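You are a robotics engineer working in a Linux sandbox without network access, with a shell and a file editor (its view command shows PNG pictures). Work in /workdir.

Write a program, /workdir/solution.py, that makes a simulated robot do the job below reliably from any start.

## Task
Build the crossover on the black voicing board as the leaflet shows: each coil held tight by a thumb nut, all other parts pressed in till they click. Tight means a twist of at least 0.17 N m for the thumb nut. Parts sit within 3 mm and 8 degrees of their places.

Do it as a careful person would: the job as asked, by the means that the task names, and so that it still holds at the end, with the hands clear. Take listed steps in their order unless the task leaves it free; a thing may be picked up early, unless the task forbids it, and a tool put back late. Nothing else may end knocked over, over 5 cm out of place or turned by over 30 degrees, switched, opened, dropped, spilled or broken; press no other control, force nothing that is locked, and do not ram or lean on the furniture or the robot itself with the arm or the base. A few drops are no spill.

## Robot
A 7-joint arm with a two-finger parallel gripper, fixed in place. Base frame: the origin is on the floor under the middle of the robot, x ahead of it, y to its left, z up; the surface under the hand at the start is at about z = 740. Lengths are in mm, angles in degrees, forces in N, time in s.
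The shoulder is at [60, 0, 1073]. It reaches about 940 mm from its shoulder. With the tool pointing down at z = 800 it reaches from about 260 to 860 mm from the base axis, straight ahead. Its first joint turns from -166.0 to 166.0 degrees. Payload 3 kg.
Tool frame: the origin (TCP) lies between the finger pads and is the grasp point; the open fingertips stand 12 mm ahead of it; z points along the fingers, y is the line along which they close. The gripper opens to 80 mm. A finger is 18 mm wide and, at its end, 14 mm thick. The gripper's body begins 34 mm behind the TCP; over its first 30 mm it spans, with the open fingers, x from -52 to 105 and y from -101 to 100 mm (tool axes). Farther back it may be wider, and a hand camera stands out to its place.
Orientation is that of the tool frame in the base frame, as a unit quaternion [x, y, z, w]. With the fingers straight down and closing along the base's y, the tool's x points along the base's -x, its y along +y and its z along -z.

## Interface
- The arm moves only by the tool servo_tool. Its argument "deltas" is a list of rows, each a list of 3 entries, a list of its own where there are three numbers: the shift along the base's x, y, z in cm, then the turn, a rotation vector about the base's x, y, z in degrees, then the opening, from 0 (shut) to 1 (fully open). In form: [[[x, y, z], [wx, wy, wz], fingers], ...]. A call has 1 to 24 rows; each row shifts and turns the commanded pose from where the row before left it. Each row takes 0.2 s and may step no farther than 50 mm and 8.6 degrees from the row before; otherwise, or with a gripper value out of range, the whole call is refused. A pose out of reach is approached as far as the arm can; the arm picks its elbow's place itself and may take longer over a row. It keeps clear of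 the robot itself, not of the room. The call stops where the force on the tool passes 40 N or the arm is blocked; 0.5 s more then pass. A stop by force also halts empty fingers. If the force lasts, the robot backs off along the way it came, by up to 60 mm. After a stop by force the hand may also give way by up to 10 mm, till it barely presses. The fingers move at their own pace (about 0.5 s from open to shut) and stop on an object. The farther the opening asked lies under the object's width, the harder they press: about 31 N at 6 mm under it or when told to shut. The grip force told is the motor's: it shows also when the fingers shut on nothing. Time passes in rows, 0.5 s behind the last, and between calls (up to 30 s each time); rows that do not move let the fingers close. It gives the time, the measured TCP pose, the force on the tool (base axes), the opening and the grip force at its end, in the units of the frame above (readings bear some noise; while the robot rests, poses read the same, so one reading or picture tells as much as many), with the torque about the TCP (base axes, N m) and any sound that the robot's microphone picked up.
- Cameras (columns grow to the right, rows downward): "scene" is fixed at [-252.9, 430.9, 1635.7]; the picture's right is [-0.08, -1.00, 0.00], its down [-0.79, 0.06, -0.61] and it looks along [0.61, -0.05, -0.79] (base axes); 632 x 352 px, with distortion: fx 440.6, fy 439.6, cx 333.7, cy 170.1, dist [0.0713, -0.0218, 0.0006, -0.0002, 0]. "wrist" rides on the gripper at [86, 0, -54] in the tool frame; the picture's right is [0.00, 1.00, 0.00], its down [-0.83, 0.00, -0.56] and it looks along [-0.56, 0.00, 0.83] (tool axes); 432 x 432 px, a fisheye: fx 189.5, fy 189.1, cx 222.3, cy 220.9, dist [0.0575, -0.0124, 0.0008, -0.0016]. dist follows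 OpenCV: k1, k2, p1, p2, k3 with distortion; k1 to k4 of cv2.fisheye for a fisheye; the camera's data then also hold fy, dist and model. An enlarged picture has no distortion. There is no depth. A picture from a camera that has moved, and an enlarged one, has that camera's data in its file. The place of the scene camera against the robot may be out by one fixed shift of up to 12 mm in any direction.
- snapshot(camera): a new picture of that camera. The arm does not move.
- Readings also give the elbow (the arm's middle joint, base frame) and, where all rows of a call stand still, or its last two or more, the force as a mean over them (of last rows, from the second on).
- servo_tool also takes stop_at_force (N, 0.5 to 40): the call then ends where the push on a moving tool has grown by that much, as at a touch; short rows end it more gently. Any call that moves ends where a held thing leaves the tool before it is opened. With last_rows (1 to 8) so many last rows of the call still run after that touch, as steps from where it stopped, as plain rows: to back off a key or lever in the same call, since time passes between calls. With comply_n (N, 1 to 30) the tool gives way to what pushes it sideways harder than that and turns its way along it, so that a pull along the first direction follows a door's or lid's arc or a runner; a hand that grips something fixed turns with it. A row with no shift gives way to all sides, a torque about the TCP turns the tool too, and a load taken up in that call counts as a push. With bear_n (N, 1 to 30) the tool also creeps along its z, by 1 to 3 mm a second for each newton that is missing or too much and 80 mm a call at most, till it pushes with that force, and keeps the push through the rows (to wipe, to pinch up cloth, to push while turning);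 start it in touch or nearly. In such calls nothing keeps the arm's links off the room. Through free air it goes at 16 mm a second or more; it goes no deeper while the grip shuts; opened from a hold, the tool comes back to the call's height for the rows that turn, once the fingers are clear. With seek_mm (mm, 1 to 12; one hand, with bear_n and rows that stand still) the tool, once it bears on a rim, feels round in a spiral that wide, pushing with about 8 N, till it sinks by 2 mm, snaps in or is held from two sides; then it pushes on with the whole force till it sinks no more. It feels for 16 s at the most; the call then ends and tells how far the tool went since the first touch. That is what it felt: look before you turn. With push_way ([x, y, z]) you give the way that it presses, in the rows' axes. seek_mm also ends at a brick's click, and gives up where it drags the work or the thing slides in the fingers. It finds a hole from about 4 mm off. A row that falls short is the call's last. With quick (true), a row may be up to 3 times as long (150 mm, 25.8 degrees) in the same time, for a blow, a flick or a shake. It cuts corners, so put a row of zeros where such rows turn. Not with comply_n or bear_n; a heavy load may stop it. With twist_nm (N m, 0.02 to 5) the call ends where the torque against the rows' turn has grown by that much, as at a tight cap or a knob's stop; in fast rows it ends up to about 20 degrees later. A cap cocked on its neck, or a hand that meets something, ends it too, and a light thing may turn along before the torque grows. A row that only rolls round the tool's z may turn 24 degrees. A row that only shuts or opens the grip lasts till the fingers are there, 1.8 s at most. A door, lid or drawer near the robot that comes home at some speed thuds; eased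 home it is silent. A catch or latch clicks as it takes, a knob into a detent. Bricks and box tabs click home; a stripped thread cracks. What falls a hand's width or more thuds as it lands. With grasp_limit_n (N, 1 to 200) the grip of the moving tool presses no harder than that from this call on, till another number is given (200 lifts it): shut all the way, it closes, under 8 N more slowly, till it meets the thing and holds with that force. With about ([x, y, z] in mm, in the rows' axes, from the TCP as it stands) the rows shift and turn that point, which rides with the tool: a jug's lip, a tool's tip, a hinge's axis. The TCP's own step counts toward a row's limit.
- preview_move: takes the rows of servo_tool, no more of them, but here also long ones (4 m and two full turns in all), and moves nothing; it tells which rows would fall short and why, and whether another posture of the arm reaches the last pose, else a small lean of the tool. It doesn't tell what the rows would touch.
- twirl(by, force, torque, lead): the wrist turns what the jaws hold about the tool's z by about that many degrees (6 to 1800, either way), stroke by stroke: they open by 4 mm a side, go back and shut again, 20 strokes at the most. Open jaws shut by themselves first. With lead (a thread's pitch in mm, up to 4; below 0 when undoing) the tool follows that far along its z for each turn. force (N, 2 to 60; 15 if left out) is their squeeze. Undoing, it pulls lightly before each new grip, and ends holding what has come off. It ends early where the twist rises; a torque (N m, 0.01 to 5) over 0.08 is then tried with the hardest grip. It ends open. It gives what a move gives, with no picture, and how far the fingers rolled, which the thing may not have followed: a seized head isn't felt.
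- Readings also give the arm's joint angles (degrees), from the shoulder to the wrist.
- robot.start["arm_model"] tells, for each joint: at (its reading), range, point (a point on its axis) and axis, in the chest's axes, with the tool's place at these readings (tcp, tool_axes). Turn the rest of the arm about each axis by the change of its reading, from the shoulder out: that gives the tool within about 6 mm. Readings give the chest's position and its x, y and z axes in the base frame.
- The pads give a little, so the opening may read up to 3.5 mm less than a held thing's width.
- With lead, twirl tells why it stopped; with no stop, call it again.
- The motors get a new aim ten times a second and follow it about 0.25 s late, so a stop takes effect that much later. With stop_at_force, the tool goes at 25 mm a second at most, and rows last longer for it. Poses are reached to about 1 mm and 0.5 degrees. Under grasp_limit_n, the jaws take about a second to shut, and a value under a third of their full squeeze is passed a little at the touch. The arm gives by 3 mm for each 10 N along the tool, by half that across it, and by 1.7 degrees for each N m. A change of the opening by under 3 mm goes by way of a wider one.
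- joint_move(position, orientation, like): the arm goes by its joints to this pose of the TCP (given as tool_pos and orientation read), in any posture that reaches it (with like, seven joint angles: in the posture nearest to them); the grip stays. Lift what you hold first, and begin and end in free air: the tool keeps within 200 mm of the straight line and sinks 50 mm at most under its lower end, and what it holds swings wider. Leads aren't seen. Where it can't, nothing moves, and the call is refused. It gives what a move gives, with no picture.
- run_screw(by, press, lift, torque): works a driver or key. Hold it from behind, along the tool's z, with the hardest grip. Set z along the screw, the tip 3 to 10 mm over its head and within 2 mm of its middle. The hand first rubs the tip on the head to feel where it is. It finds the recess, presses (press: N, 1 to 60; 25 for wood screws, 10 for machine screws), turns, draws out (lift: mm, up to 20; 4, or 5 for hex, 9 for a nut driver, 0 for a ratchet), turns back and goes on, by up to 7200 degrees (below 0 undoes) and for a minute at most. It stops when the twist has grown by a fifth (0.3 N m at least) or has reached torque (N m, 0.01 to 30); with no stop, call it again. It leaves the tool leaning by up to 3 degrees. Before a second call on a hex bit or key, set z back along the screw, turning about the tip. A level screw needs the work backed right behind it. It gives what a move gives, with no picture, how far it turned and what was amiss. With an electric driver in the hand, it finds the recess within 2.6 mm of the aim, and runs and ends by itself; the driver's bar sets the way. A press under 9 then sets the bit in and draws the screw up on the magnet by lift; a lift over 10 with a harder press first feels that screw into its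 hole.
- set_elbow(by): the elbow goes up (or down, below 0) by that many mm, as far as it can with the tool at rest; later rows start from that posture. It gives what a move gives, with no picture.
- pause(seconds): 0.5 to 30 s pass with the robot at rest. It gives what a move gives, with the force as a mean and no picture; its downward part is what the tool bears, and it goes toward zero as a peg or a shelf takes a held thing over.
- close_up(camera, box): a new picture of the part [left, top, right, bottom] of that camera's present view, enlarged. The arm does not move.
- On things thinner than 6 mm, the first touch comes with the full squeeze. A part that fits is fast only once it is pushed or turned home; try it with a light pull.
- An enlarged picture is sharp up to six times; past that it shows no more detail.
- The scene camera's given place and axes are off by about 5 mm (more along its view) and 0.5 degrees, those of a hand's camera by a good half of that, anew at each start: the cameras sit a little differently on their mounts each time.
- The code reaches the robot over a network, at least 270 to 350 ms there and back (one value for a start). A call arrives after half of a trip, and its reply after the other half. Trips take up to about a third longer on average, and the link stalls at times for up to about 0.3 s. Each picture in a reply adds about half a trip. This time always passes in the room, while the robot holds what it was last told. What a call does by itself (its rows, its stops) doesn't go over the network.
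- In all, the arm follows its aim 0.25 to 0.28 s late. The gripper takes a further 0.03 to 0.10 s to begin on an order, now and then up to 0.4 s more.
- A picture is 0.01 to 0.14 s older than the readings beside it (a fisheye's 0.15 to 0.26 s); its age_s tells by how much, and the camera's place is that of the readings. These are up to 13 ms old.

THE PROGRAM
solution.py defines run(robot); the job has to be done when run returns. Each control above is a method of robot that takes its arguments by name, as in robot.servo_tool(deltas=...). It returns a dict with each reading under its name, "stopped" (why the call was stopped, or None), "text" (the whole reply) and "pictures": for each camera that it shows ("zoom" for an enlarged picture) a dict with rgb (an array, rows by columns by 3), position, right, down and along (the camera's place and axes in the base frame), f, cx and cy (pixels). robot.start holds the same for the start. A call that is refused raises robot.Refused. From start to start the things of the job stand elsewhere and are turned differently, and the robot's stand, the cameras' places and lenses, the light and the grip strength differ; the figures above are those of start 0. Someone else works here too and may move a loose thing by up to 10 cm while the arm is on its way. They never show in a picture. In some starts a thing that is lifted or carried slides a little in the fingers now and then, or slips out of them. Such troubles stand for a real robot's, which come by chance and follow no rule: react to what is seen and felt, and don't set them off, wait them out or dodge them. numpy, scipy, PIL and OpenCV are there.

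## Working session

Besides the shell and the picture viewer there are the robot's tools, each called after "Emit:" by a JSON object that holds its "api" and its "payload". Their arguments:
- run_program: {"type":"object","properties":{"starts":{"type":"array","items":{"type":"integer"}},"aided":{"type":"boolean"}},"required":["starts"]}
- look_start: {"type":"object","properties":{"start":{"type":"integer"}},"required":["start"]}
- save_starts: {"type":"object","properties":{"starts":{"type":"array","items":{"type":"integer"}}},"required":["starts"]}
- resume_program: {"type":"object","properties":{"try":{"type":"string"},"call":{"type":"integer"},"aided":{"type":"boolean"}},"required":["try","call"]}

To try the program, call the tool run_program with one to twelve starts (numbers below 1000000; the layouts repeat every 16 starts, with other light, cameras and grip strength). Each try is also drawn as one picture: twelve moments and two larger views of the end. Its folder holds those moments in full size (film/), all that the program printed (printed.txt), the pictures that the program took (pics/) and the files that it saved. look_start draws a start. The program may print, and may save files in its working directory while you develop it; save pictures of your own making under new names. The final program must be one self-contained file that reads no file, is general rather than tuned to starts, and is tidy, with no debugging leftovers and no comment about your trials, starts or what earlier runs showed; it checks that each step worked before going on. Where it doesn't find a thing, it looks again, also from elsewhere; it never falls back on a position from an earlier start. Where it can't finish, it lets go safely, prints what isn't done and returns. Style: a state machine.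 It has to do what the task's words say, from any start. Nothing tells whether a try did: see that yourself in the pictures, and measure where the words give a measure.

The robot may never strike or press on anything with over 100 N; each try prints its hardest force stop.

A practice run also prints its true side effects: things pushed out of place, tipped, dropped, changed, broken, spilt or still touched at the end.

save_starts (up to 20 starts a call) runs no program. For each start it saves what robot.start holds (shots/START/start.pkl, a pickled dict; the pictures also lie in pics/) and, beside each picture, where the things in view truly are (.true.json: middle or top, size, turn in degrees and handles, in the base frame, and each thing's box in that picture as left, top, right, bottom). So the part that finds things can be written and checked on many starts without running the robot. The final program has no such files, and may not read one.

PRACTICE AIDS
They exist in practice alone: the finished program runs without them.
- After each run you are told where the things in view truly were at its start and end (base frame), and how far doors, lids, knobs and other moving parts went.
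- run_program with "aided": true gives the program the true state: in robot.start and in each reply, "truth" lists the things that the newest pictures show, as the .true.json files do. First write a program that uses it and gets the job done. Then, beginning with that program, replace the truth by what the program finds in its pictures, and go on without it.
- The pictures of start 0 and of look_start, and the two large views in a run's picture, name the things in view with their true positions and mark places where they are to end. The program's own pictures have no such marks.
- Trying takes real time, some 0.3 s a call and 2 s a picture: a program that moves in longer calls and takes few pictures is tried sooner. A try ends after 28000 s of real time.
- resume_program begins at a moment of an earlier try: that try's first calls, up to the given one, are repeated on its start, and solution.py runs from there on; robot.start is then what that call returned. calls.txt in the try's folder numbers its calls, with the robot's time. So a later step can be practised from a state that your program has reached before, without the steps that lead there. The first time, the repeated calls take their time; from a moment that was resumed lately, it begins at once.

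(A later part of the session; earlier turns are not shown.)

View /workdir/tmp/nut62.png

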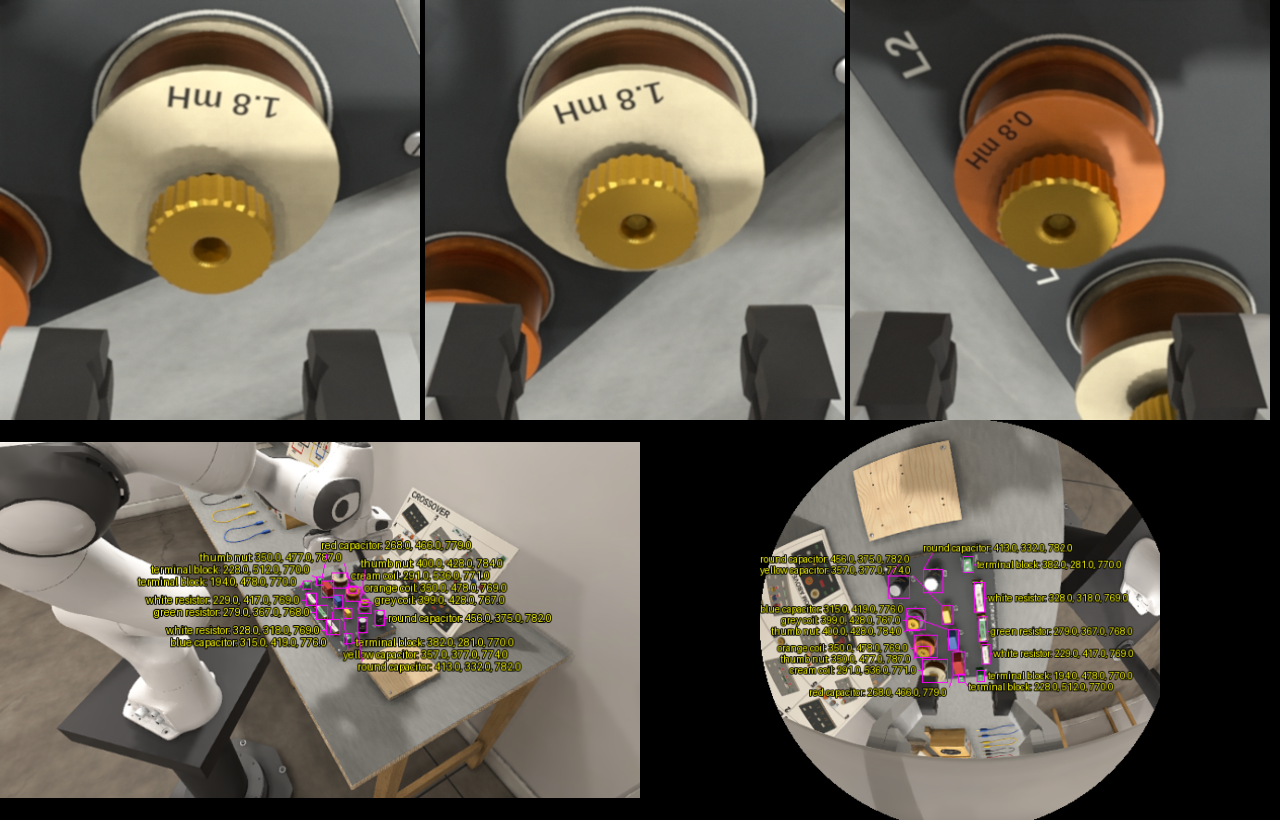

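```bash
cd /workdir && python3 - <<'E'
import glob
from PIL import Image
film=Image.open('runs/034_start62/film.png').convert('RGB')
a=film.crop((890,770,1010,890)).resize((480,480),Image.LANCZOS)
fs=sorted(glob.glob('runs/034_start62/film/*'))
print(fs[-2:])
b=Image.open(fs[-2]).convert('RGB').crop((280,120,400,240)).resize((480,480),Image.LANCZOS)
c=Image.open(fs[-1]).convert('RGB').crop((280,120,400,240)).resize((480,480),Image.LANCZOS)
W=Image.new('RGB',(1440,480))
for i,im in enumerate((a,b,c)): W.paste(im,(480*i,0))
W.save('tmp/nut62b.png')
E
```

```text
['runs/034_start62/film/10_1359s.png', 'runs/034_start62/film/11_1623s.png']
```

View /workdir/tmp/nut62b.png

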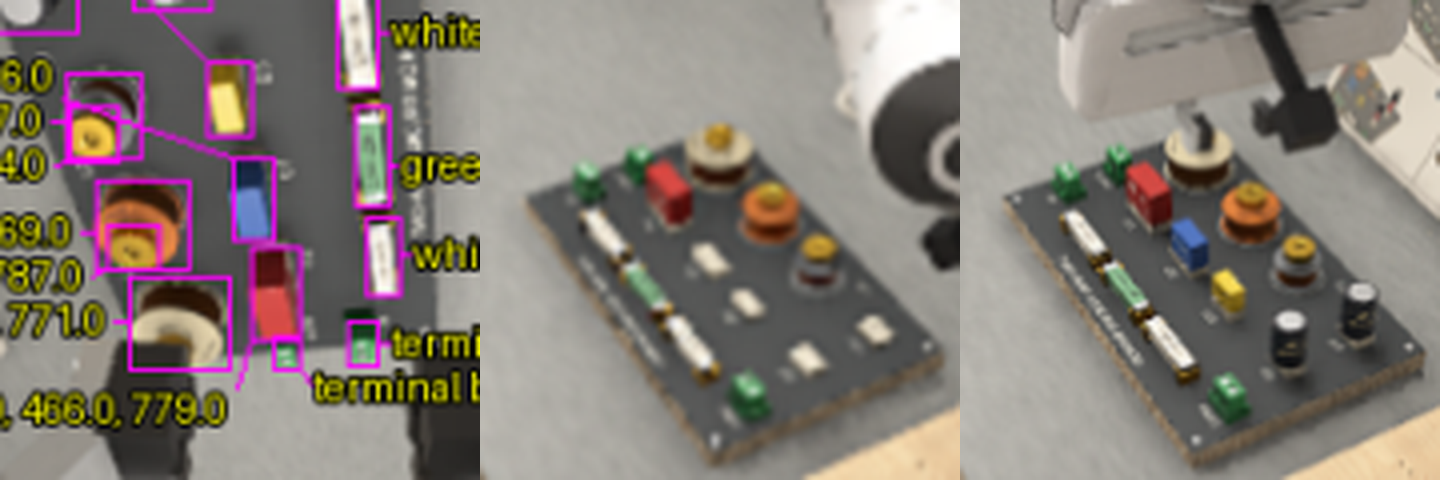

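Emit:
{"api": "run_program", "payload": {"starts": [68,69,70,71,72,73,74,75,76,77,78,79]}}

```text
start 68: the program ran to its end; ended at 2101 s after 681 calls; force stops 0; side effects: none; picture: runs/035_start68/film.png
truly, at the start (base frame, mm): cream coil middle [545.0, 447.0, 753.0], turned 102.0 degrees; orange coil middle [659.0, 322.0, 751.0], turned 97.0 degrees; grey coil middle [585.0, 349.0, 749.0], turned -80.0 degrees; white resistor middle [410.0, 456.0, 746.0], turned -125.0 degrees; green resistor middle [333.0, 17.0, 746.0], turned -52.0 degrees; white resistor middle [362.0, 100.0, 746.0], turned -100.0 degrees; terminal block middle [438.0, -155.0, 752.0], turned 62.0 degrees; terminal block middle [683.0, -107.0, 752.0], turned -145.0 degrees; terminal block middle [408.0, -232.0, 752.0], turned -13.0 degrees; thumb nut middle [450.0, 291.0, 747.0], turned 106.0 degrees; thumb nut middle [491.0, 374.0, 747.0], turned 1.0 degrees; thumb nut middle [329.0, 200.0, 747.0], turned 67.0 degrees; red capacitor middle [600.0, -128.0, 767.0], turned -90.0 degrees; blue capacitor middle [600.0, -198.0, 764.0], turned -90.0 degrees; yellow capacitor middle [547.0, -196.0, 762.0], turned -90.0 degrees; round capacitor middle [487.0, -203.0, 767.0], turned 86.0 degrees
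truly, at the end (base frame, mm): cream coil middle [586.0, 223.0, 771.0], turned 161.0 degrees; orange coil middle [585.0, 141.0, 769.0], turned -113.0 degrees; grey coil middle [585.0, 69.0, 767.0], turned -79.0 degrees; white resistor middle [457.0, 43.0, 769.0], turned -90.0 degrees; green resistor middle [457.0, 113.0, 769.0], turned -90.0 degrees; white resistor middle [457.0, 183.0, 769.0], turned -90.0 degrees; terminal block middle [469.0, -21.0, 770.0], turned 90.0 degrees; terminal block middle [523.0, 251.0, 770.0], turned 90.0 degrees; terminal block middle [475.0, 251.0, 770.0], turned 90.0 degrees; thumb nut middle [585.0, 70.0, 784.0], turned -100.0 degrees; thumb nut middle [585.0, 223.0, 791.0], turned -105.0 degrees; thumb nut middle [585.0, 140.0, 787.0], turned 14.0 degrees; red capacitor middle [519.0, 190.0, 779.0], turned -90.0 degrees; blue capacitor middle [519.0, 123.0, 776.0], turned -90.0 degrees; yellow capacitor middle [519.0, 65.0, 774.0], turned -90.0 degrees; round capacitor middle [587.0, -7.0, 782.0], turned 90.0 degrees
R1: the white resistor is in place
R2: the green resistor is in place
R3: the white resistor is in place
LOW: the terminal block is in place
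IN: the terminal block is in place
HIGH: the terminal block is in place
L1: the cream coil is in place
L2: the orange coil is in place
pick: the grey coil has been moved
L3: the grey coil is in place
carry: stopped in row 7: the held thing left the tool; the commanded pose is now the measured one
tighten: the thumb nut is not tight on the coil yet
L1: the thumb nut is in place
L2: the thumb nut is in place
L3: the thumb nut is in place
C1: the red capacitor is in place
C2: the blue capacitor is in place
C3: the yellow capacitor is in place
C4: the round capacitor is in place
C5: the round capacitor is in place

start 69: the program ran to its end; ended at 1627 s after 594 calls; force stops 0; side effects: none; picture: runs/035_start69/film.png
truly, at the start (base frame, mm): cream coil middle [733.0, 493.0, 753.0], turned 167.0 degrees; orange coil middle [706.0, 346.0, 751.0], turned -74.0 degrees; grey coil middle [588.0, 465.0, 749.0], turned 10.0 degrees; white resistor middle [517.0, 551.0, 746.0], turned 23.0 degrees; green resistor middle [376.0, 266.0, 746.0], turned -85.0 degrees; white resistor middle [423.0, 92.0, 746.0], turned 88.0 degrees; terminal block middle [381.0, 117.0, 752.0], turned -29.0 degrees; terminal block middle [453.0, -69.0, 752.0], turned -96.0 degrees; terminal block middle [547.0, -261.0, 752.0], turned -171.0 degrees; thumb nut middle [624.0, 330.0, 747.0], turned -165.0 degrees; thumb nut middle [493.0, 360.0, 747.0], turned -96.0 degrees; thumb nut middle [398.0, 348.0, 747.0], turned 174.0 degrees; red capacitor middle [650.0, -128.0, 767.0], turned -90.0 degrees; blue capacitor middle [650.0, -198.0, 764.0], turned -90.0 degrees; yellow capacitor middle [597.0, -196.0, 762.0], turned -90.0 degrees; round capacitor middle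 [582.0, -157.0, 768.0], turned 139.0 degrees
truly, at the end (base frame, mm): cream coil middle [635.0, 224.0, 771.0], turned -101.0 degrees; orange coil middle [635.0, 139.0, 769.0], turned 166.0 degrees; grey coil middle [635.0, 70.0, 767.0], turned -23.0 degrees; white resistor middle [507.0, 43.0, 769.0], turned 90.0 degrees; green resistor middle [507.0, 113.0, 768.0], turned -90.0 degrees; white resistor middle [507.0, 183.0, 769.0], turned 90.0 degrees; terminal block middle [573.0, 251.0, 770.0], turned -90.0 degrees; terminal block middle [519.0, -21.0, 770.0], turned -90.0 degrees; terminal block middle [525.0, 251.0, 770.0], turned -90.0 degrees; thumb nut middle [635.0, 140.0, 787.0], turned 79.0 degrees; thumb nut middle [635.0, 70.0, 784.0], turned -122.0 degrees; thumb nut middle [635.0, 223.0, 791.0], turned 93.0 degrees; red capacitor middle [569.0, 190.0, 779.0], turned -90.0 degrees; blue capacitor middle [569.0, 123.0, 776.0], turned -90.0 degrees; yellow capacitor middle [569.0, 65.0, 774.0], turned -90.0 degrees; round capacitor middle [637.0, -8.0, 783.0], turned 90.0 degrees
R1: the white resistor is in place
R2: the green resistor is in place
R3: the white resistor is in place
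LOW: the terminal block is in place
IN: the terminal block is in place
HIGH: the terminal block is in place
L1: the cream coil is in place
L2: the orange coil is in place
L3: the grey coil is in place
L1: the thumb nut is in place
L2: the thumb nut is in place
L3: the thumb nut is in place
C1: the red capacitor is in place
C2: the blue capacitor is in place
C3: the yellow capacitor is in place
C4: the round capacitor is in place
C5: the round capacitor is in place

start 70: the program ran to its end; ended at 1817 s after 660 calls; force stops 0; side effects: none; picture: runs/035_start70/film.png
truly, at the start (base frame, mm): cream coil middle [87.0, 835.0, 753.0], turned -37.0 degrees; orange coil middle [184.0, 688.0, 751.0], turned -46.0 degrees; grey coil middle [97.0, 625.0, 749.0], turned 45.0 degrees; white resistor middle [15.0, 623.0, 746.0], turned 146.0 degrees; green resistor middle [0.0, 481.0, 746.0], turned -141.0 degrees; white resistor middle [188.0, 302.0, 746.0], turned -97.0 degrees; terminal block middle [250.0, 223.0, 752.0], turned 40.0 degrees; terminal block middle [419.0, 515.0, 752.0], turned -88.0 degrees; terminal block middle [488.0, 436.0, 752.0], turned -135.0 degrees; thumb nut middle [76.0, 481.0, 747.0], turned -46.0 degrees; thumb nut middle [41.0, 559.0, 747.0], turned 85.0 degrees; thumb nut middle [-77.0, 589.0, 747.0], turned 71.0 degrees; red capacitor middle [515.0, 334.0, 767.0], turned -44.0 degrees; blue capacitor middle [564.0, 284.0, 764.0], turned -45.0 degrees; yellow capacitor middle [525.0, 248.0, 762.0], turned -45.0 degrees; round capacitor middle [500.0, 304.0, 774.0], turned -54.0 degrees
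truly, at the end (base frame, mm): cream coil middle [256.0, 571.0, 771.0], turned -143.0 degrees; orange coil middle [314.0, 513.0, 769.0], turned -124.0 degrees; grey coil middle [365.0, 463.0, 767.0], turned 86.0 degrees; white resistor middle [293.0, 354.0, 769.0], turned 135.0 degrees; green resistor middle [243.0, 403.0, 768.0], turned 135.0 degrees; white resistor middle [194.0, 452.0, 768.0], turned -45.0 degrees; terminal block middle [192.0, 547.0, 770.0], turned 135.0 degrees; terminal block middle [158.0, 513.0, 770.0], turned 134.0 degrees; terminal block middle [346.0, 317.0, 770.0], turned -45.0 degrees; thumb nut middle [256.0, 571.0, 791.0], turned -60.0 degrees; thumb nut middle [315.0, 513.0, 787.0], turned 159.0 degrees; thumb nut middle [364.0, 463.0, 784.0], turned -30.0 degrees; red capacitor middle [233.0, 501.0, 779.0], turned -45.0 degrees; blue capacitor middle [280.0, 454.0, 776.0], turned -45.0 degrees; yellow capacitor middle [321.0, 413.0, 774.0], turned -45.0 degrees; round capacitor middle [420.0, 411.0, 782.0], turned -45.0 degrees
R1: the white resistor is in place
R2: the green resistor is in place
R3: the white resistor is in place
LOW: the terminal block is in place
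pick: the terminal block has been moved
IN: the terminal block is in place
HIGH: the terminal block is in place
L1: the cream coil is in place
L2: the orange coil is in place
L3: the grey coil is in place
L1: the thumb nut is in place
L2: the thumb nut is in place
L3: the thumb nut is in place
C1: the red capacitor is in place
C2: the blue capacitor is in place
C3: the yellow capacitor is in place
inspect: the round capacitor is not where it seemed to be
C4: the round capacitor is in place
C5: the round capacitor is in place

start 71: the program ran to its end; ended at 1938 s after 792 calls; force stops 0; side effects: none; picture: runs/035_start71/film.png
truly, at the start (base frame, mm): cream coil middle [791.0, 431.0, 753.0], turned -84.0 degrees; orange coil middle [610.0, 341.0, 751.0], turned 96.0 degrees; grey coil middle [658.0, 423.0, 749.0], turned 111.0 degrees; white resistor middle [695.0, 283.0, 746.0], turned 129.0 degrees; green resistor middle [406.0, 255.0, 746.0], turned 98.0 degrees; white resistor middle [403.0, -24.0, 746.0], turned 134.0 degrees; terminal block middle [418.0, -96.0, 752.0], turned 41.0 degrees; terminal block middle [428.0, -229.0, 752.0], turned 14.0 degrees; terminal block middle [454.0, -356.0, 752.0], turned -114.0 degrees; thumb nut middle [553.0, 309.0, 747.0], turned -29.0 degrees; thumb nut middle [489.0, 340.0, 747.0], turned 177.0 degrees; thumb nut middle [535.0, 369.0, 747.0], turned -99.0 degrees; red capacitor middle [650.0, -178.0, 767.0], turned -90.0 degrees; blue capacitor middle [650.0, -248.0, 764.0], turned -90.0 degrees; yellow capacitor middle [597.0, -246.0, 762.0], turned -90.0 degrees; round capacitor middle [597.0, -176.0, 770.0], turned -90.0 degrees
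truly, at the end (base frame, mm): cream coil middle [635.0, 173.0, 771.0], turned 100.0 degrees; orange coil middle [634.0, 90.0, 769.0], turned -20.0 degrees; grey coil middle [635.0, 20.0, 767.0], turned 164.0 degrees; white resistor middle [507.0, -7.0, 768.0], turned 90.0 degrees; green resistor middle [507.0, 63.0, 768.0], turned 90.0 degrees; white resistor middle [507.0, 133.0, 769.0], turned 90.0 degrees; terminal block middle [525.0, 201.0, 770.0], turned 90.0 degrees; terminal block middle [573.0, 201.0, 770.0], turned -90.0 degrees; terminal block middle [519.0, -71.0, 770.0], turned -90.0 degrees; thumb nut middle [635.0, 173.0, 791.0], turned -24.0 degrees; thumb nut middle [635.0, 90.0, 787.0], turned -161.0 degrees; thumb nut middle [635.0, 20.0, 784.0], turned -126.0 degrees; red capacitor middle [569.0, 140.0, 779.0], turned -90.0 degrees; blue capacitor middle [569.0, 74.0, 776.0], turned -90.0 degrees; yellow capacitor middle [569.0, 16.0, 774.0], turned -90.0 degrees; round capacitor middle [637.0, -57.0, 782.0], turned -90.0 degrees
R1: the white resistor is in place
R2: the green resistor is in place
R3: the white resistor is in place
LOW: the terminal block is in place
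IN: the terminal block is in place
carry: stopped in row 18: the held thing left the tool; the commanded pose is now the measured one
HIGH: the terminal block is in place
L1: the cream coil is in place
L2: the orange coil is in place
L3: the grey coil is in place
L1: the thumb nut is in place
carry: stopped in row 9: the held thing left the tool; the commanded pose is now the measured one
L2: the thumb nut is in place
L3: the thumb nut is in place
C1: the red capacitor is in place
C2: the blue capacitor is in place
C3: the yellow capacitor is in place
carry: stopped in row 7: the held thing left the tool; the commanded pose is now the measured one
C4: the round capacitor is in place
set_down: stopped in row 24: the held thing left the tool; the commanded pose is now the measured one
inspect: the round capacitor is not where it seemed to be
C5: the round capacitor is in place

start 72: the program ran to its end; ended at 1524 s after 547 calls; force stops 0; side effects: none; picture: runs/035_start72/film.png
truly, at the start (base frame, mm): cream coil middle [272.0, 829.0, 753.0], turned 75.0 degrees; orange coil middle [255.0, 705.0, 751.0], turned 55.0 degrees; grey coil middle [150.0, 653.0, 749.0], turned 66.0 degrees; white resistor middle [116.0, 582.0, 746.0], turned -103.0 degrees; green resistor middle [150.0, 450.0, 746.0], turned -29.0 degrees; white resistor middle [346.0, 296.0, 746.0], turned 19.0 degrees; terminal block middle [525.0, 88.0, 752.0], turned 42.0 degrees; terminal block middle [395.0, 210.0, 752.0], turned 158.0 degrees; terminal block middle [476.0, 250.0, 752.0], turned 169.0 degrees; thumb nut middle [264.0, 431.0, 747.0], turned -13.0 degrees; thumb nut middle [172.0, 498.0, 747.0], turned -69.0 degrees; thumb nut middle [91.0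, 628.0, 747.0], turned 45.0 degrees; red capacitor middle [621.0, 369.0, 767.0], turned -45.0 degrees; blue capacitor middle [670.0, 320.0, 764.0], turned -45.0 degrees; yellow capacitor middle [631.0, 284.0, 762.0], turned -45.0 degrees; round capacitor middle [582.0, 333.0, 770.0], turned -45.0 degrees
truly, at the end (base frame, mm): cream coil middle [362.0, 607.0, 771.0], turned 94.0 degrees; orange coil middle [421.0, 548.0, 769.0], turned 126.0 degrees; grey coil middle [471.0, 499.0, 767.0], turned -8.0 degrees; white resistor middle [399.0, 389.0, 768.0], turned -45.0 degrees; green resistor middle [349.0, 438.0, 769.0], turned -45.0 degrees; white resistor middle [300.0, 488.0, 769.0], turned 135.0 degrees; terminal block middle [453.0, 352.0, 770.0], turned 135.0 degrees; terminal block middle [264.0, 549.0, 770.0], turned 135.0 degrees; terminal block middle [298.0, 583.0, 770.0], turned 135.0 degrees; thumb nut middle [421.0, 548.0, 787.0], turned -88.0 degrees; thumb nut middle [362.0, 607.0, 791.0], turned -140.0 degrees; thumb nut middle [470.0, 499.0, 784.0], turned -23.0 degrees; red capacitor middle [339.0, 537.0, 779.0], turned -45.0 degrees; blue capacitor middle [386.0, 490.0, 776.0], turned -45.0 degrees; yellow capacitor middle [427.0, 449.0, 774.0], turned -45.0 degrees; round capacitor middle [526.0, 445.0, 783.0], turned -45.0 degrees
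R1: the white resistor is in place
R2: the green resistor is in place
R3: the white resistor is in place
LOW: the terminal block is in place
IN: the terminal block is in place
HIGH: the terminal block is in place
L1: the cream coil is in place
L2: the orange coil is in place
L3: the grey coil is in place
L1: the thumb nut is in place
L2: the thumb nut is in place
L3: the thumb nut is in place
C1: the red capacitor is in place
C2: the blue capacitor is in place
C3: the yellow capacitor is in place
C4: the round capacitor is in place
C5: the round capacitor is in place

start 73: the program ran to its end; ended at 1709 s after 623 calls; force stops 0; side effects: none; picture: runs/035_start73/film.png
truly, at the start (base frame, mm): cream coil middle [146.0, 783.0, 753.0], turned 170.0 degrees; orange coil middle [107.0, 700.0, 751.0], turned 78.0 degrees; grey coil middle [26.0, 752.0, 749.0], turned -38.0 degrees; white resistor middle [67.0, 597.0, 746.0], turned 38.0 degrees; green resistor middle [116.0, 378.0, 746.0], turned -42.0 degrees; white resistor middle [239.0, 289.0, 746.0], turned -5.0 degrees; terminal block middle [550.0, 399.0, 752.0], turned -176.0 degrees; terminal block middle [317.0, 215.0, 752.0], turned 1.0 degrees; terminal block middle [358.0, 102.0, 752.0], turned -178.0 degrees; thumb nut middle [226.0, 674.0, 747.0], turned -121.0 degrees; thumb nut middle [81.0, 510.0, 747.0], turned -24.0 degrees; thumb nut middle [41.0, 668.0, 747.0], turned 67.0 degrees; red capacitor middle [515.0, 334.0, 767.0], turned -45.0 degrees; blue capacitor middle [564.0, 284.0, 764.0], turned -45.0 degrees; yellow capacitor middle [525.0, 248.0, 762.0], turned -45.0 degrees; round capacitor middle [476.0, 298.0, 770.0], turned -45.0 degrees
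truly, at the end (base frame, mm): cream coil middle [256.0, 572.0, 771.0], turned 3.0 degrees; orange coil middle [314.0, 513.0, 769.0], turned -176.0 degrees; grey coil middle [364.0, 463.0, 767.0], turned -112.0 degrees; white resistor middle [194.0, 453.0, 768.0], turned -45.0 degrees; green resistor middle [243.0, 403.0, 769.0], turned -45.0 degrees; white resistor middle [293.0, 354.0, 768.0], turned -45.0 degrees; terminal block middle [346.0, 317.0, 770.0], turned 135.0 degrees; terminal block middle [158.0, 513.0, 770.0], turned 135.0 degrees; terminal block middle [192.0, 547.0, 770.0], turned -45.0 degrees; thumb nut middle [315.0, 513.0, 787.0], turned 135.0 degrees; thumb nut middle [256.0, 571.0, 791.0], turned 48.0 degrees; thumb nut middle [364.0, 463.0, 784.0], turned 116.0 degrees; red capacitor middle [233.0, 501.0, 779.0], turned -45.0 degrees; blue capacitor middle [280.0, 454.0, 777.0], turned -45.0 degrees; yellow capacitor middle [321.0, 413.0, 774.0], turned -45.0 degrees; round capacitor middle [378.0, 368.0, 782.0], turned -45.0 degrees
R1: the white resistor is in place
R2: the green resistor is in place
R3: the white resistor is in place
LOW: the terminal block is in place
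IN: the terminal block is in place
HIGH: the terminal block is in place
L1: the cream coil is in place
L2: the orange coil is in place
L3: the grey coil is in place
L1: the thumb nut is in place
L2: the thumb nut is in place
L3: the thumb nut is in place
C1: the red capacitor is in place
C2: the blue capacitor is in place
C3: the yellow capacitor is in place
C4: the round capacitor is in place
C5: the round capacitor is in place

start 74: the program ran to its end; ended at 1881 s after 740 calls; force stops 0; side effects: none; picture: runs/035_start74/film.png
truly, at the start (base frame, mm): cream coil middle [700.0, -130.0, 753.0], turned -143.0 degrees; orange coil middle [560.0, -138.0, 751.0], turned -51.0 degrees; grey coil middle [635.0, -169.0, 749.0], turned 62.0 degrees; white resistor middle [278.0, -122.0, 746.0], turned -148.0 degrees; green resistor middle [149.0, -243.0, 746.0], turned -100.0 degrees; white resistor middle [48.0, -468.0, 746.0], turned 86.0 degrees; terminal block middle [227.0, -222.0, 752.0], turned 29.0 degrees; terminal block middle [230.0, -698.0, 752.0], turned 71.0 degrees; terminal block middle [266.0, -518.0, 752.0], turned -100.0 degrees; thumb nut middle [451.0, -145.0, 747.0], turned 164.0 degrees; thumb nut middle [387.0, -51.0, 747.0], turned 4.0 degrees; thumb nut middle [485.0, -55.0, 747.0], turned -41.0 degrees; red capacitor middle [228.0, -550.0, 767.0], turned -135.0 degrees; blue capacitor middle [178.0, -600.0, 764.0], turned -135.0 degrees; yellow capacitor middle [142.0, -561.0, 762.0], turned -135.0 degrees; round capacitor middle [192.0, -511.0, 770.0], turned -135.0 degrees
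truly, at the end (base frame, mm): cream coil middle [466.0, -291.0, 771.0], turned 109.0 degrees; orange coil middle [407.0, -350.0, 769.0], turned -109.0 degrees; grey coil middle [357.0, -400.0, 767.0], turned -48.0 degrees; white resistor middle [247.0, -328.0, 768.0], turned 45.0 degrees; green resistor middle [297.0, -279.0, 768.0], turned -135.0 degrees; white resistor middle [347.0, -229.0, 768.0], turned -135.0 degrees; terminal block middle [211.0, -382.0, 770.0], turned 45.0 degrees; terminal block middle [441.0, -228.0, 770.0], turned 45.0 degrees; terminal block middle [407.0, -194.0, 770.0], turned -135.0 degrees; thumb nut middle [465.0, -291.0, 791.0], turned 91.0 degrees; thumb nut middle [407.0, -350.0, 787.0], turned -4.0 degrees; thumb nut middle [357.0, -400.0, 784.0], turned -177.0 degrees; red capacitor middle [395.0, -268.0, 779.0], turned -135.0 degrees; blue capacitor middle [348.0, -315.0, 777.0], turned -135.0 degrees; yellow capacitor middle [307.0, -356.0, 773.0], turned -135.0 degrees; round capacitor middle [304.0, -455.0, 782.0], turned -135.0 degrees
R1: the white resistor is in place
R2: the green resistor is in place
R3: the white resistor is in place
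LOW: the terminal block is in place
IN: the terminal block is in place
HIGH: the terminal block is in place
L1: the cream coil is in place
carry: stopped in row 12: the held thing left the tool; the commanded pose is now the measured one
L2: the orange coil is in place
L3: the grey coil is in place
L1: the thumb nut is in place
L2: the thumb nut is in place
L3: the thumb nut is in place
C1: the red capacitor is in place
C2: the blue capacitor is in place
C3: the yellow capacitor is in place
C4: the round capacitor is in place
C5: the round capacitor is in place

start 75: the program ran to its end; ended at 1509 s after 532 calls; force stops 0; side effects: none; picture: runs/035_start75/film.png
truly, at the start (base frame, mm): cream coil middle [170.0, 795.0, 753.0], turned 123.0 degrees; orange coil middle [286.0, 797.0, 751.0], turned 27.0 degrees; grey coil middle [34.0, 688.0, 749.0], turned -162.0 degrees; white resistor middle [210.0, 507.0, 746.0], turned -22.0 degrees; green resistor middle [317.0, 435.0, 746.0], turned 143.0 degrees; white resistor middle [383.0, 336.0, 746.0], turned -111.0 degrees; terminal block middle [664.0, 513.0, 752.0], turned 139.0 degrees; terminal block middle [573.0, 564.0, 752.0], turned 152.0 degrees; terminal block middle [372.0, 394.0, 752.0], turned 86.0 degrees; thumb nut middle [177.0, 686.0, 747.0], turned 59.0 degrees; thumb nut middle [146.0, 725.0, 747.0], turned -64.0 degrees; thumb nut middle [152.0, 541.0, 747.0], turned -98.0 degrees; red capacitor middle [621.0, 440.0, 767.0], turned -45.0 degrees; blue capacitor middle [670.0, 390.0, 764.0], turned -45.0 degrees; yellow capacitor middle [632.0, 354.0, 762.0], turned -46.0 degrees; round capacitor middle [602.0, 357.0, 767.0], turned -136.0 degrees
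truly, at the end (base frame, mm): cream coil middle [362.0, 677.0, 771.0], turned 110.0 degrees; orange coil middle [421.0, 619.0, 769.0], turned -82.0 degrees; grey coil middle [470.0, 570.0, 767.0], turned 123.0 degrees; white resistor middle [399.0, 460.0, 768.0], turned -45.0 degrees; green resistor middle [349.0, 509.0, 769.0], turned 135.0 degrees; white resistor middle [300.0, 559.0, 769.0], turned -45.0 degrees; terminal block middle [453.0, 423.0, 770.0], turned -45.0 degrees; terminal block middle [264.0, 619.0, 770.0], turned 135.0 degrees; terminal block middle [298.0, 653.0, 770.0], turned 135.0 degrees; thumb nut middle [362.0, 677.0, 791.0], turned 133.0 degrees; thumb nut middle [470.0, 569.0, 784.0], turned -160.0 degrees; thumb nut middle [421.0, 619.0, 787.0], turned -113.0 degrees; red capacitor middle [339.0, 607.0, 780.0], turned -45.0 degrees; blue capacitor middle [386.0, 560.0, 777.0], turned -45.0 degrees; yellow capacitor middle [427.0, 519.0, 774.0], turned -45.0 degrees; round capacitor middle [483.0, 474.0, 782.0], turned -45.0 degrees
R1: the white resistor is in place
R2: the green resistor is in place
R3: the white resistor is in place
LOW: the terminal block is in place
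IN: the terminal block is in place
HIGH: the terminal block is in place
L1: the cream coil is in place
L2: the orange coil is in place
L3: the grey coil is in place
L1: the thumb nut is in place
L2: the thumb nut is in place
L3: the thumb nut is in place
C1: the red capacitor is in place
C2: the blue capacitor is in place
C3: the yellow capacitor is in place
C4: the round capacitor is in place
C5: the round capacitor is in place

start 76: the program ran to its end; ended at 1614 s after 613 calls; force stops 1, the hardest at 40 N; side effects: none; picture: runs/035_start76/film.png
truly, at the start (base frame, mm): cream coil middle [175.0, 807.0, 753.0], turned 116.0 degrees; orange coil middle [303.0, 703.0, 751.0], turned -115.0 degrees; grey coil middle [84.0, 688.0, 749.0], turned -162.0 degrees; white resistor middle [386.0, 212.0, 746.0], turned 38.0 degrees; green resistor middle [250.0, 355.0, 746.0], turned 180.0 degrees; white resistor middle [69.0, 529.0, 746.0], turned 37.0 degrees; terminal block middle [228.0, 305.0, 752.0], turned -147.0 degrees; terminal block middle [542.0, 453.0, 752.0], turned 54.0 degrees; terminal block middle [268.0, 264.0, 752.0], turned -41.0 degrees; thumb nut middle [152.0, 662.0, 747.0], turned 103.0 degrees; thumb nut middle [130.0, 470.0, 747.0], turned -159.0 degrees; thumb nut middle [52.0, 583.0, 747.0], turned -5.0 degrees; red capacitor middle [550.0, 369.0, 767.0], turned -45.0 degrees; blue capacitor middle [600.0, 320.0, 764.0], turned -45.0 degrees; yellow capacitor middle [561.0, 283.0, 762.0], turned -46.0 degrees; round capacitor middle [519.0, 310.0, 768.0], turned -137.0 degrees
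truly, at the end (base frame, mm): cream coil middle [291.0, 606.0, 771.0], turned 96.0 degrees; orange coil middle [350.0, 548.0, 769.0], turned -74.0 degrees; grey coil middle [400.0, 498.0, 767.0], turned -65.0 degrees; white resistor middle [328.0, 389.0, 769.0], turned 135.0 degrees; green resistor middle [278.0, 439.0, 768.0], turned 135.0 degrees; white resistor middle [229.0, 488.0, 768.0], turned 135.0 degrees; terminal block middle [194.0, 549.0, 770.0], turned 135.0 degrees; terminal block middle [382.0, 352.0, 770.0], turned 135.0 degrees; terminal block middle [228.0, 583.0, 770.0], turned -45.0 degrees; thumb nut middle [350.0, 548.0, 787.0], turned 61.0 degrees; thumb nut middle [400.0, 499.0, 784.0], turned -167.0 degrees; thumb nut middle [291.0, 607.0, 791.0], turned 38.0 degrees; red capacitor middle [268.0, 536.0, 780.0], turned -45.0 degrees; blue capacitor middle [315.0, 489.0, 776.0], turned -45.0 degrees; yellow capacitor middle [356.0, 449.0, 773.0], turned -45.0 degrees; round capacitor middle [413.0, 403.0, 782.0], turned 135.0 degrees
R1: the white resistor is in place
R2: the green resistor is in place
R3: the white resistor is in place
LOW: the terminal block is in place
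IN: the terminal block is in place
HIGH: the terminal block is in place
L1: the cream coil is in place
L2: the orange coil is in place
L3: the grey coil is in place
L1: the thumb nut is in place
L2: the thumb nut is in place
L3: the thumb nut is in place
C1: the red capacitor is in place
C2: the blue capacitor is in place
C3: the yellow capacitor is in place
C4: the round capacitor is in place
C5: the round capacitor is in place

start 77: the program ran to its end; ended at 2058 s after 818 calls; force stops 0; side effects: none; picture: runs/035_start77/film.png
truly, at the start (base frame, mm): cream coil middle [806.0, -263.0, 753.0], turned 68.0 degrees; orange coil middle [643.0, -469.0, 751.0], turned -135.0 degrees; grey coil middle [700.0, -155.0, 749.0], turned 35.0 degrees; white resistor middle [552.0, -110.0, 746.0], turned -125.0 degrees; green resistor middle [267.0, -327.0, 746.0], turned -3.0 degrees; white resistor middle [231.0, -440.0, 746.0], turned -74.0 degrees; terminal block middle [510.0, -605.0, 752.0], turned -117.0 degrees; terminal block middle [377.0, -722.0, 752.0], turned 5.0 degrees; terminal block middle [225.0, -804.0, 752.0], turned -92.0 degrees; thumb nut middle [671.0, -335.0, 747.0], turned -174.0 degrees; thumb nut middle [419.0, -230.0, 747.0], turned -11.0 degrees; thumb nut middle [498.0, -172.0, 747.0], turned -98.0 degrees; red capacitor middle [334.0, -656.0, 767.0], turned -135.0 degrees; blue capacitor middle [284.0, -706.0, 764.0], turned -135.0 degrees; yellow capacitor middle [248.0, -667.0, 762.0], turned -135.0 degrees; round capacitor middle [239.0, -595.0, 768.0], turned -23.0 degrees
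truly, at the end (base frame, mm): cream coil middle [572.0, -397.0, 771.0], turned 174.0 degrees; orange coil middle [513.0, -456.0, 769.0], turned -34.0 degrees; grey coil middle [463.0, -506.0, 767.0], turned -42.0 degrees; white resistor middle [354.0, -434.0, 768.0], turned -135.0 degrees; green resistor middle [403.0, -385.0, 768.0], turned 45.0 degrees; white resistor middle [453.0, -335.0, 768.0], turned 45.0 degrees; terminal block middle [513.0, -300.0, 770.0], turned -135.0 degrees; terminal block middle [317.0, -488.0, 770.0], turned -135.0 degrees; terminal block middle [547.0, -334.0, 770.0], turned 45.0 degrees; thumb nut middle [513.0, -456.0, 787.0], turned 115.0 degrees; thumb nut middle [463.0, -506.0, 784.0], turned 67.0 degrees; thumb nut middle [571.0, -398.0, 791.0], turned 168.0 degrees; red capacitor middle [501.0, -374.0, 779.0], turned -135.0 degrees; blue capacitor middle [454.0, -422.0, 776.0], turned -135.0 degrees; yellow capacitor middle [413.0, -462.0, 773.0], turned -135.0 degrees; round capacitor middle [410.0, -560.0, 782.0], turned -135.0 degrees
R1: the white resistor is in place
R2: the green resistor is in place
R3: the white resistor is in place
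LOW: the terminal block is in place
IN: the terminal block is in place
pick: the terminal block has been moved
HIGH: the terminal block is in place
L1: the cream coil is in place
L2: the orange coil is in place
L3: the grey coil is in place
carry: stopped in row 11: the held thing left the tool; the commanded pose is now the measured one
L1: the thumb nut is in place
L2: the thumb nut is in place
L3: the thumb nut is in place
C1: the red capacitor is in place
C2: the blue capacitor is in place
C3: the yellow capacitor is in place
C4: the round capacitor is in place
C5: the round capacitor is in place

start 78: the program ran to its end; ended at 1767 s after 649 calls; force stops 0; side effects: none; picture: runs/035_start78/film.png
truly, at the start (base frame, mm): cream coil middle [266.0, 775.0, 753.0], turned 173.0 degrees; orange coil middle [238.0, 648.0, 751.0], turned -8.0 degrees; grey coil middle [114.0, 682.0, 749.0], turned 55.0 degrees; white resistor middle [248.0, 274.0, 746.0], turned 57.0 degrees; green resistor middle [51.0, 426.0, 746.0], turned -26.0 degrees; white resistor middle [161.0, 332.0, 746.0], turned -64.0 degrees; terminal block middle [300.0, 241.0, 752.0], turned 73.0 degrees; terminal block middle [500.0, -15.0, 752.0], turned -31.0 degrees; terminal block middle [406.0, 199.0, 752.0], turned 108.0 degrees; thumb nut middle [167.0, 584.0, 747.0], turned 4.0 degrees; thumb nut middle [128.0, 402.0, 747.0], turned 154.0 degrees; thumb nut middle [65.0, 620.0, 747.0], turned 158.0 degrees; red capacitor middle [550.0, 298.0, 767.0], turned -45.0 degrees; blue capacitor middle [600.0, 249.0, 764.0], turned -45.0 degrees; yellow capacitor middle [561.0, 213.0, 762.0], turned -45.0 degrees; round capacitor middle [518.0, 176.0, 768.0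], turned 72.0 degrees
truly, at the end (base frame, mm): cream coil middle [291.0, 536.0, 771.0], turned -144.0 degrees; orange coil middle [350.0, 477.0, 769.0], turned -51.0 degrees; grey coil middle [400.0, 428.0, 767.0], turned 73.0 degrees; white resistor middle [229.0, 417.0, 769.0], turned 135.0 degrees; green resistor middle [278.0, 368.0, 768.0], turned -45.0 degrees; white resistor middle [328.0, 318.0, 768.0], turned -45.0 degrees; terminal block middle [228.0, 512.0, 770.0], turned 135.0 degrees; terminal block middle [194.0, 478.0, 770.0], turned -45.0 degrees; terminal block middle [382.0, 281.0, 770.0], turned 135.0 degrees; thumb nut middle [291.0, 536.0, 791.0], turned -37.0 degrees; thumb nut middle [400.0, 428.0, 784.0], turned -119.0 degrees; thumb nut middle [350.0, 477.0, 787.0], turned -121.0 degrees; red capacitor middle [268.0, 466.0, 780.0], turned -45.0 degrees; blue capacitor middle [316.0, 418.0, 776.0], turned -45.0 degrees; yellow capacitor middle [356.0, 378.0, 773.0], turned -45.0 degrees; round capacitor middle [455.0, 375.0, 782.0], turned -45.0 degrees
R1: the white resistor is in place
R2: the green resistor is in place
R3: the white resistor is in place
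LOW: the terminal block is in place
IN: the terminal block is in place
HIGH: the terminal block is in place
L1: the cream coil is in place
L2: the orange coil is in place
carry: stopped in row 8: the held thing left the tool; the commanded pose is now the measured one
L3: the grey coil is in place
L1: the thumb nut is in place
L2: the thumb nut is in place
L3: the thumb nut is in place
C1: the red capacitor is in place
C2: the blue capacitor is in place
C3: the yellow capacitor is in place
C4: the round capacitor is in place
C5: the round capacitor is in place

start 79: the program ran to its end; ended at 1521 s after 579 calls; force stops 0; side effects: none; picture: runs/035_start79/film.png
truly, at the start (base frame, mm): cream coil middle [704.0, 474.0, 753.0], turned -111.0 degrees; orange coil middle [685.0, 356.0, 751.0], turned 25.0 degrees; grey coil middle [584.0, 467.0, 749.0], turned 168.0 degrees; white resistor middle [382.0, -32.0, 746.0], turned 84.0 degrees; green resistor middle [409.0, -148.0, 746.0], turned -153.0 degrees; white resistor middle [384.0, 152.0, 746.0], turned -151.0 degrees; terminal block middle [402.0, 86.0, 752.0], turned -104.0 degrees; terminal block middle [365.0, 247.0, 752.0], turned -110.0 degrees; terminal block middle [562.0, -211.0, 752.0], turned -142.0 degrees; thumb nut middle [474.0, 523.0, 747.0], turned -130.0 degrees; thumb nut middle [458.0, 391.0, 747.0], turned 12.0 degrees; thumb nut middle [335.0, 525.0, 747.0], turned -91.0 degrees; red capacitor middle [600.0, -78.0, 767.0], turned -90.0 degrees; blue capacitor middle [600.0, -148.0, 764.0], turned -90.0 degrees; yellow capacitor middle [547.0, -146.0, 762.0], turned -90.0 degrees; round capacitor middle [505.0, -195.0, 754.0], turned 0.0 degrees
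truly, at the end (base frame, mm): cream coil middle [585.0, 274.0, 771.0], turned 160.0 degrees; orange coil middle [585.0, 190.0, 769.0], turned 53.0 degrees; grey coil middle [585.0, 120.0, 767.0], turned 106.0 degrees; white resistor middle [457.0, 233.0, 769.0], turned 90.0 degrees; green resistor middle [457.0, 163.0, 769.0], turned -90.0 degrees; white resistor middle [457.0, 93.0, 768.0], turned -90.0 degrees; terminal block middle [469.0, 29.0, 770.0], turned -90.0 degrees; terminal block middle [523.0, 301.0, 770.0], turned -90.0 degrees; terminal block middle [475.0, 301.0, 770.0], turned -90.0 degrees; thumb nut middle [585.0, 190.0, 787.0], turned 110.0 degrees; thumb nut middle [585.0, 273.0, 791.0], turned -46.0 degrees; thumb nut middle [585.0, 120.0, 784.0], turned -175.0 degrees; red capacitor middle [519.0, 240.0, 779.0], turned -90.0 degrees; blue capacitor middle [519.0, 173.0, 776.0], turned -90.0 degrees; yellow capacitor middle [519.0, 115.0, 774.0], turned -90.0 degrees; round capacitor middle [527.0, 43.0, 783.0], turned -90.0 degrees
R1: the white resistor is in place
R2: the green resistor is in place
R3: the white resistor is in place
LOW: the terminal block is in place
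IN: the terminal block is in place
HIGH: the terminal block is in place
L1: the cream coil is in place
L2: the orange coil is in place
L3: the grey coil is in place
L1: the thumb nut is in place
L2: the thumb nut is in place
L3: the thumb nut is in place
C1: the red capacitor is in place
C2: the blue capacitor is in place
C3: the yellow capacitor is in place
C4: the round capacitor is in place
C5: the round capacitor is in place
```

```bash
cd /workdir && python3 -c "
from PIL import Image, ImageDraw
import glob
ims=[]
for s in range(68,80):
    f=sorted(glob.glob(f'runs/035_start{s}/film/*'))[-1]
    im=Image.open(f).convert('RGB').crop((220,130,500,310)).resize((560,360),Image.LANCZOS)
    ImageDraw.Draw(im).text((4,4),str(s),fill=(255,0,0))
    ims.append(im)
W=Image.new('RGB',(560*3,360*4))
for i,im in enumerate(ims): W.paste(im,(560*(i%3),360*(i//3)))
W.save('tmp/ends_035.png')
"; cat shim.py; grep -v -E "servo_tool$|close_up$|preview_move$|twirl$|joint_move$|snapshot$" runs/035_start76/calls.txt | head; grep -n twirl runs/035_start68/calls.txt | tr '\n' ';'
```

```text
# ======================= dev shim
import sys, time, pickle, traceback, resource
np.set_printoptions(precision=2, suppress=True, linewidth=200)
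LOG = dict(views=[], events=[]); TRUTH = [[]]; T0 = time.time()
WALL, ROBOT_S = 110 * 60, 5200
class Abort(BaseException): pass
def _say(*a): print('   ', *a)
def _wrap(owner, name, after):
    f = getattr(owner, name) if not isinstance(owner, dict) else owner[name]
    def g(*a, **k):
        t = time.process_time(); r = f(*a, **k); after(r, time.process_time() - t, *a, **k); return r
    g.__name__ = name
    if isinstance(owner, dict): owner[name] = g
    else: setattr(owner, name, g)
class Proxy:
    def __init__(s, r): s.r, s.start, s.Refused, s.text = r, r.start, r.Refused, ''
    def __getattr__(s, n):
        f = getattr(s.r, n)
        def g(**k):
            if time.time() - T0 > WALL or JOB.arm.reading.get('time_s', 0) > ROBOT_S: raise Abort()
            try: d = f(**k)
            except s.r.Refused as e: _say('refused', n, str(e)[:200]); raise
            if d.get('truth'): TRUTH[0] = d['truth']
            s.text = d.get('text', ''); return d
        return g
def _true(kind, F):
    ts = [t for t in TRUTH[0] if t['name'] == kind.name]
    if not ts: return ''
    c = place(F, [0, 0, -3.5 * bool(kind.pitch)]); t = min(ts, key=lambda t: np.linalg.norm(t['centre'] - c))
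    return f"TRUE {(inverse(JOB.bench.board)[:3,:3] @ (t['centre'] - c)).round(1)} yaw {wrap(t['yaw'] - heading(F[:3,0])):.0f} tilt {t['tilt']}"
_V0 = View.__init__
def _v(self, picture, *a, **k):
    _V0(self, picture, *a, **k); self.n = len(LOG['views']); LOG['views'].append(dict(pic=picture, tool=self.tool, opening=self.opening))
View.__init__ = _v
def _b(F):
    B = inverse(JOB.bench.board) @ F
    return f'{B[:3,3].round(1)} yaw {heading(B[:3,0]):.0f} tilt {angle(B[:3,2],Z):.0f}'
def _ev(tag, views, **k): LOG['events'].append(dict(tag=tag, views=[v.n for v in views], truth=TRUTH[0], **k))
_wrap(globals(), 'calibrate', lambda r, t, views, b: (_say('cal', r[0][:3,3], heading(r[0][:3,0]).round(2), r[1][:3,3], rotvec(r[1]), round(r[2],3), f'{t:.0f}s'), _ev('cal', views, board=b)))
_wrap(globals(), 'find_board', lambda r, t, *a: _say('board', r[0][:3,3], heading(r[0][:3,0]).round(1), round(r[1],2)))
_wrap(globals(), 'find_leaflet', lambda r, t, *a: _say('leaflet', _b(r[0]), round(r[1],2), f'{t:.0f}s'))
_wrap(globals(), 'scan', lambda r, t, b, views, tiles, kinds, astray: (_say('scan', [v.n for v in views], ', '.join(f'{p.kind.name[:7]} {p.score:.2f}' for p in r), f'{t:.0f}s'), _ev('scan', views, parts=[(p.kind.name, p.frame, p.score) for p in r], astray=[k.name for k in astray])))
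_wrap(globals(), 'locate', lambda r, t, views, kind, frame, floor, tumbled: (_say('locate', kind.name, f'{r[0]:.2f}', _b(r[1]), _true(kind, r[1]), f'{t:.0f}s'), _ev('locate', views, kind=kind.name, start=frame, tumbled=tumbled, frame=r[1], score=r[0])))
_wrap(globals(), 'find_legs', lambda r, t, views, kind, frame: (_say('legs', f'{r[0]:.2f}', _b(r[1]), 'x', r[1][:3,0], _true(kind, r[1])), _ev('legs', views, kind=kind.name, start=frame, frame=r[1], score=r[0])))
def _ih(r, t, view, kind, frame):
    T = inverse(view.tool); _say('hand', view.n, f'{r[0]:.2f}', (T @ r[1])[:3,3] - (T @ frame)[:3,3], rotvec(T @ r[1] @ inverse(T @ frame)), _true(kind, r[1]), '| expected', _true(kind, frame) if r[1] is not frame else '')
    _ev('hand', [view], kind=kind.name, start=frame, frame=r[1], score=r[0])
_wrap(globals(), 'in_hand', _ih)
_wrap(globals(), 'still_there', lambda r, t, view, part: (_say('there', view.n, r, round(match([Sight(view, part.frame[:3, 3], 0.5, held=True)], part.kind, part.frame[None], spread(0.5, 2, 2, 0), legs=False)[0] / part.score, 2), _true(part.kind, part.frame)), _ev('there', [view], kind=part.kind.name, frame=part.frame, score=r)))
_wrap(globals(), 'printed', lambda r, t, view, kind, frame: (_say('print', view.n, r, _b(frame), 'cos', (unit(view.pose[:3,3] - frame[:3,3]) @ frame[:3,2]).round(2), _true(kind, frame)), _ev('print', [view], kind=kind.name, frame=frame, score=r)))
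_wrap(globals(), 'height_over', lambda r, t, views, kind, seat: (_say('check', views[0].n, f'{r[0]:.2f}', r[1], _true(kind, seat)), _ev('check', views, kind=kind.name, start=seat, frame=raised(seat, r[1]), score=r[0])))
def _re(r, t, arm, corners):
    if not r: _say('unreachable', posture(corners[-1]).round(), strain(np.array(corners)).max().round(2), np.round(arm.reading['joint angles']), arm.robot.text[18:130])
_wrap(Arm, 'reaches', _re)
STATE = ['']; LOW = [9999, 0]
def _call(r, t, arm, control, **k):
    d = arm.reading; j = JOB; LOW[0] = min(LOW[0], d['elbow'][2]); LOW[1] = max(LOW[1], arm.drift)
    if control == 'joint_move': _say('unwound', np.round(d['joint angles']), r or '')
    elif control == 'twirl': _say('  twirl', k['by'], d.get('fingers rolled'), arm.pose[:3,3] - j.slot.seat(j.bench.board)[:3,3], d.get('heard') or '', _true(NUT, j.slot.seat(j.bench.board)), (r or '')[:70])
    elif 'bear_n' in k or r or d.get('heard') or VERBOSE or 'out of reach' in d['text']:
        ref = j.way.goal @ j.grip if j.grip is not None else None
        e = (inverse(j.bench.board)[:3,:3] @ (arm.pose[:3,3] - ref[:3,3]), rotvec(arm.pose @ inverse(ref)).round(1)) if ref is not None else (arm.pose[:3,3],)
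        _say(' ', control[:5], len(k.get('deltas', [])), *[f'{x}={k[x]}' for x in ('bear_n','seek_mm') if x in k], *e, 'F', d.get('mean force', d['contact_force']), 'w', d['gripper_width'], d.get('heard') or '',
             'SHORT' * ('out of reach' in d['text']), (r or '').replace('the force on the tool changed by as much as was asked','FORCE').replace('stopped in ','').split(';')[0][:90])
_wrap(Arm, 'call', _call)
VERBOSE = False
def _state(name):
    f = getattr(Job, name)
    def g(self):
        STATE[0] = name; t = time.process_time()
        if name not in ('choose', 'check', 'plan', 'carry', 'advance'): print(f'> {name} t={self.arm.reading["time_s"]:.0f} j3={self.arm.reading["joint angles"][2]:.0f}')
        try: r = f(self)
        except ValueError: traceback.print_exc(file=sys.stdout); raise
        if name == 'plan' and r.__name__ == 'pick':
            w = self.way; _say('way', 'fit' if self.fitting else 'aside ' + _b(w.goal), w.width, inverse(w.grip)[:3,3], posture(self.part.frame @ w.grip).round(), posture(w.goal @ w.grip).round(), f'{time.process_time()-t:.0f}s')
        if name == 'insert' and self.part.slot: _say('seat', _true(self.part.kind, self.part.frame))
        if name == 'pick': _say('w', self.arm.width, 'grip', inverse(self.grip)[:3,3])
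        return r
    g.__name__ = name; setattr(Job, name, g)
for _n in 'locate_board calibrate survey choose inspect find_legs find_print plan pick carry insert set_down tighten press advance recover finish check look_around make_room'.split(): _state(_n)
def run(robot):
    global JOB
    out = sys.stdout; sys.stdout = open('log.txt', 'w', buffering=1)
    if 'BEFORE' in globals(): BEFORE(robot)
    JOB = Job(Proxy(robot))
    try:
        if 'PRE' in globals(): PRE(JOB)
        JOB.run()
    except (Exception, Abort): traceback.print_exc(file=sys.stdout); print('CRASH', file=out)
    b = JOB.bench
    pickle.dump(dict(events=LOG['events'], board=b and b.board, leaflet=b and b.leaflet, mount=JOB.eyes.mount, cast=JOB.eyes.cast,
        parts=b and [(p.kind.name, p.frame, p.score, p.slot and p.slot.name) for p in b.parts], views=LOG['views']), open('data.pkl', 'wb'))
    print('left', len(JOB.todo), 'cpu', round(time.process_time()), 'min', round((time.time() - T0) / 60), 'MB', resource.getrusage(0).ru_maxrss // 1024, 'elbow,j3', LOW, file=out)
352:352 797.4 s twirl;357:357 854.4 s twirl;360:360 918.1 s twirl;365:365 983.2 s twirl;368:368 1003.9 s twirl;379:379 1077.6 s twirl;410:410 1186.4 s twirl;416:416 1245.0 s twirl;421:421 1313.4 s twirl;426:426 1348.0 s twirl;480:480 1511.0 s twirl;485:485 1568.0 s twirl;491:491 1636.3 s twirl;496:496 1676.8 s twirl;
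```

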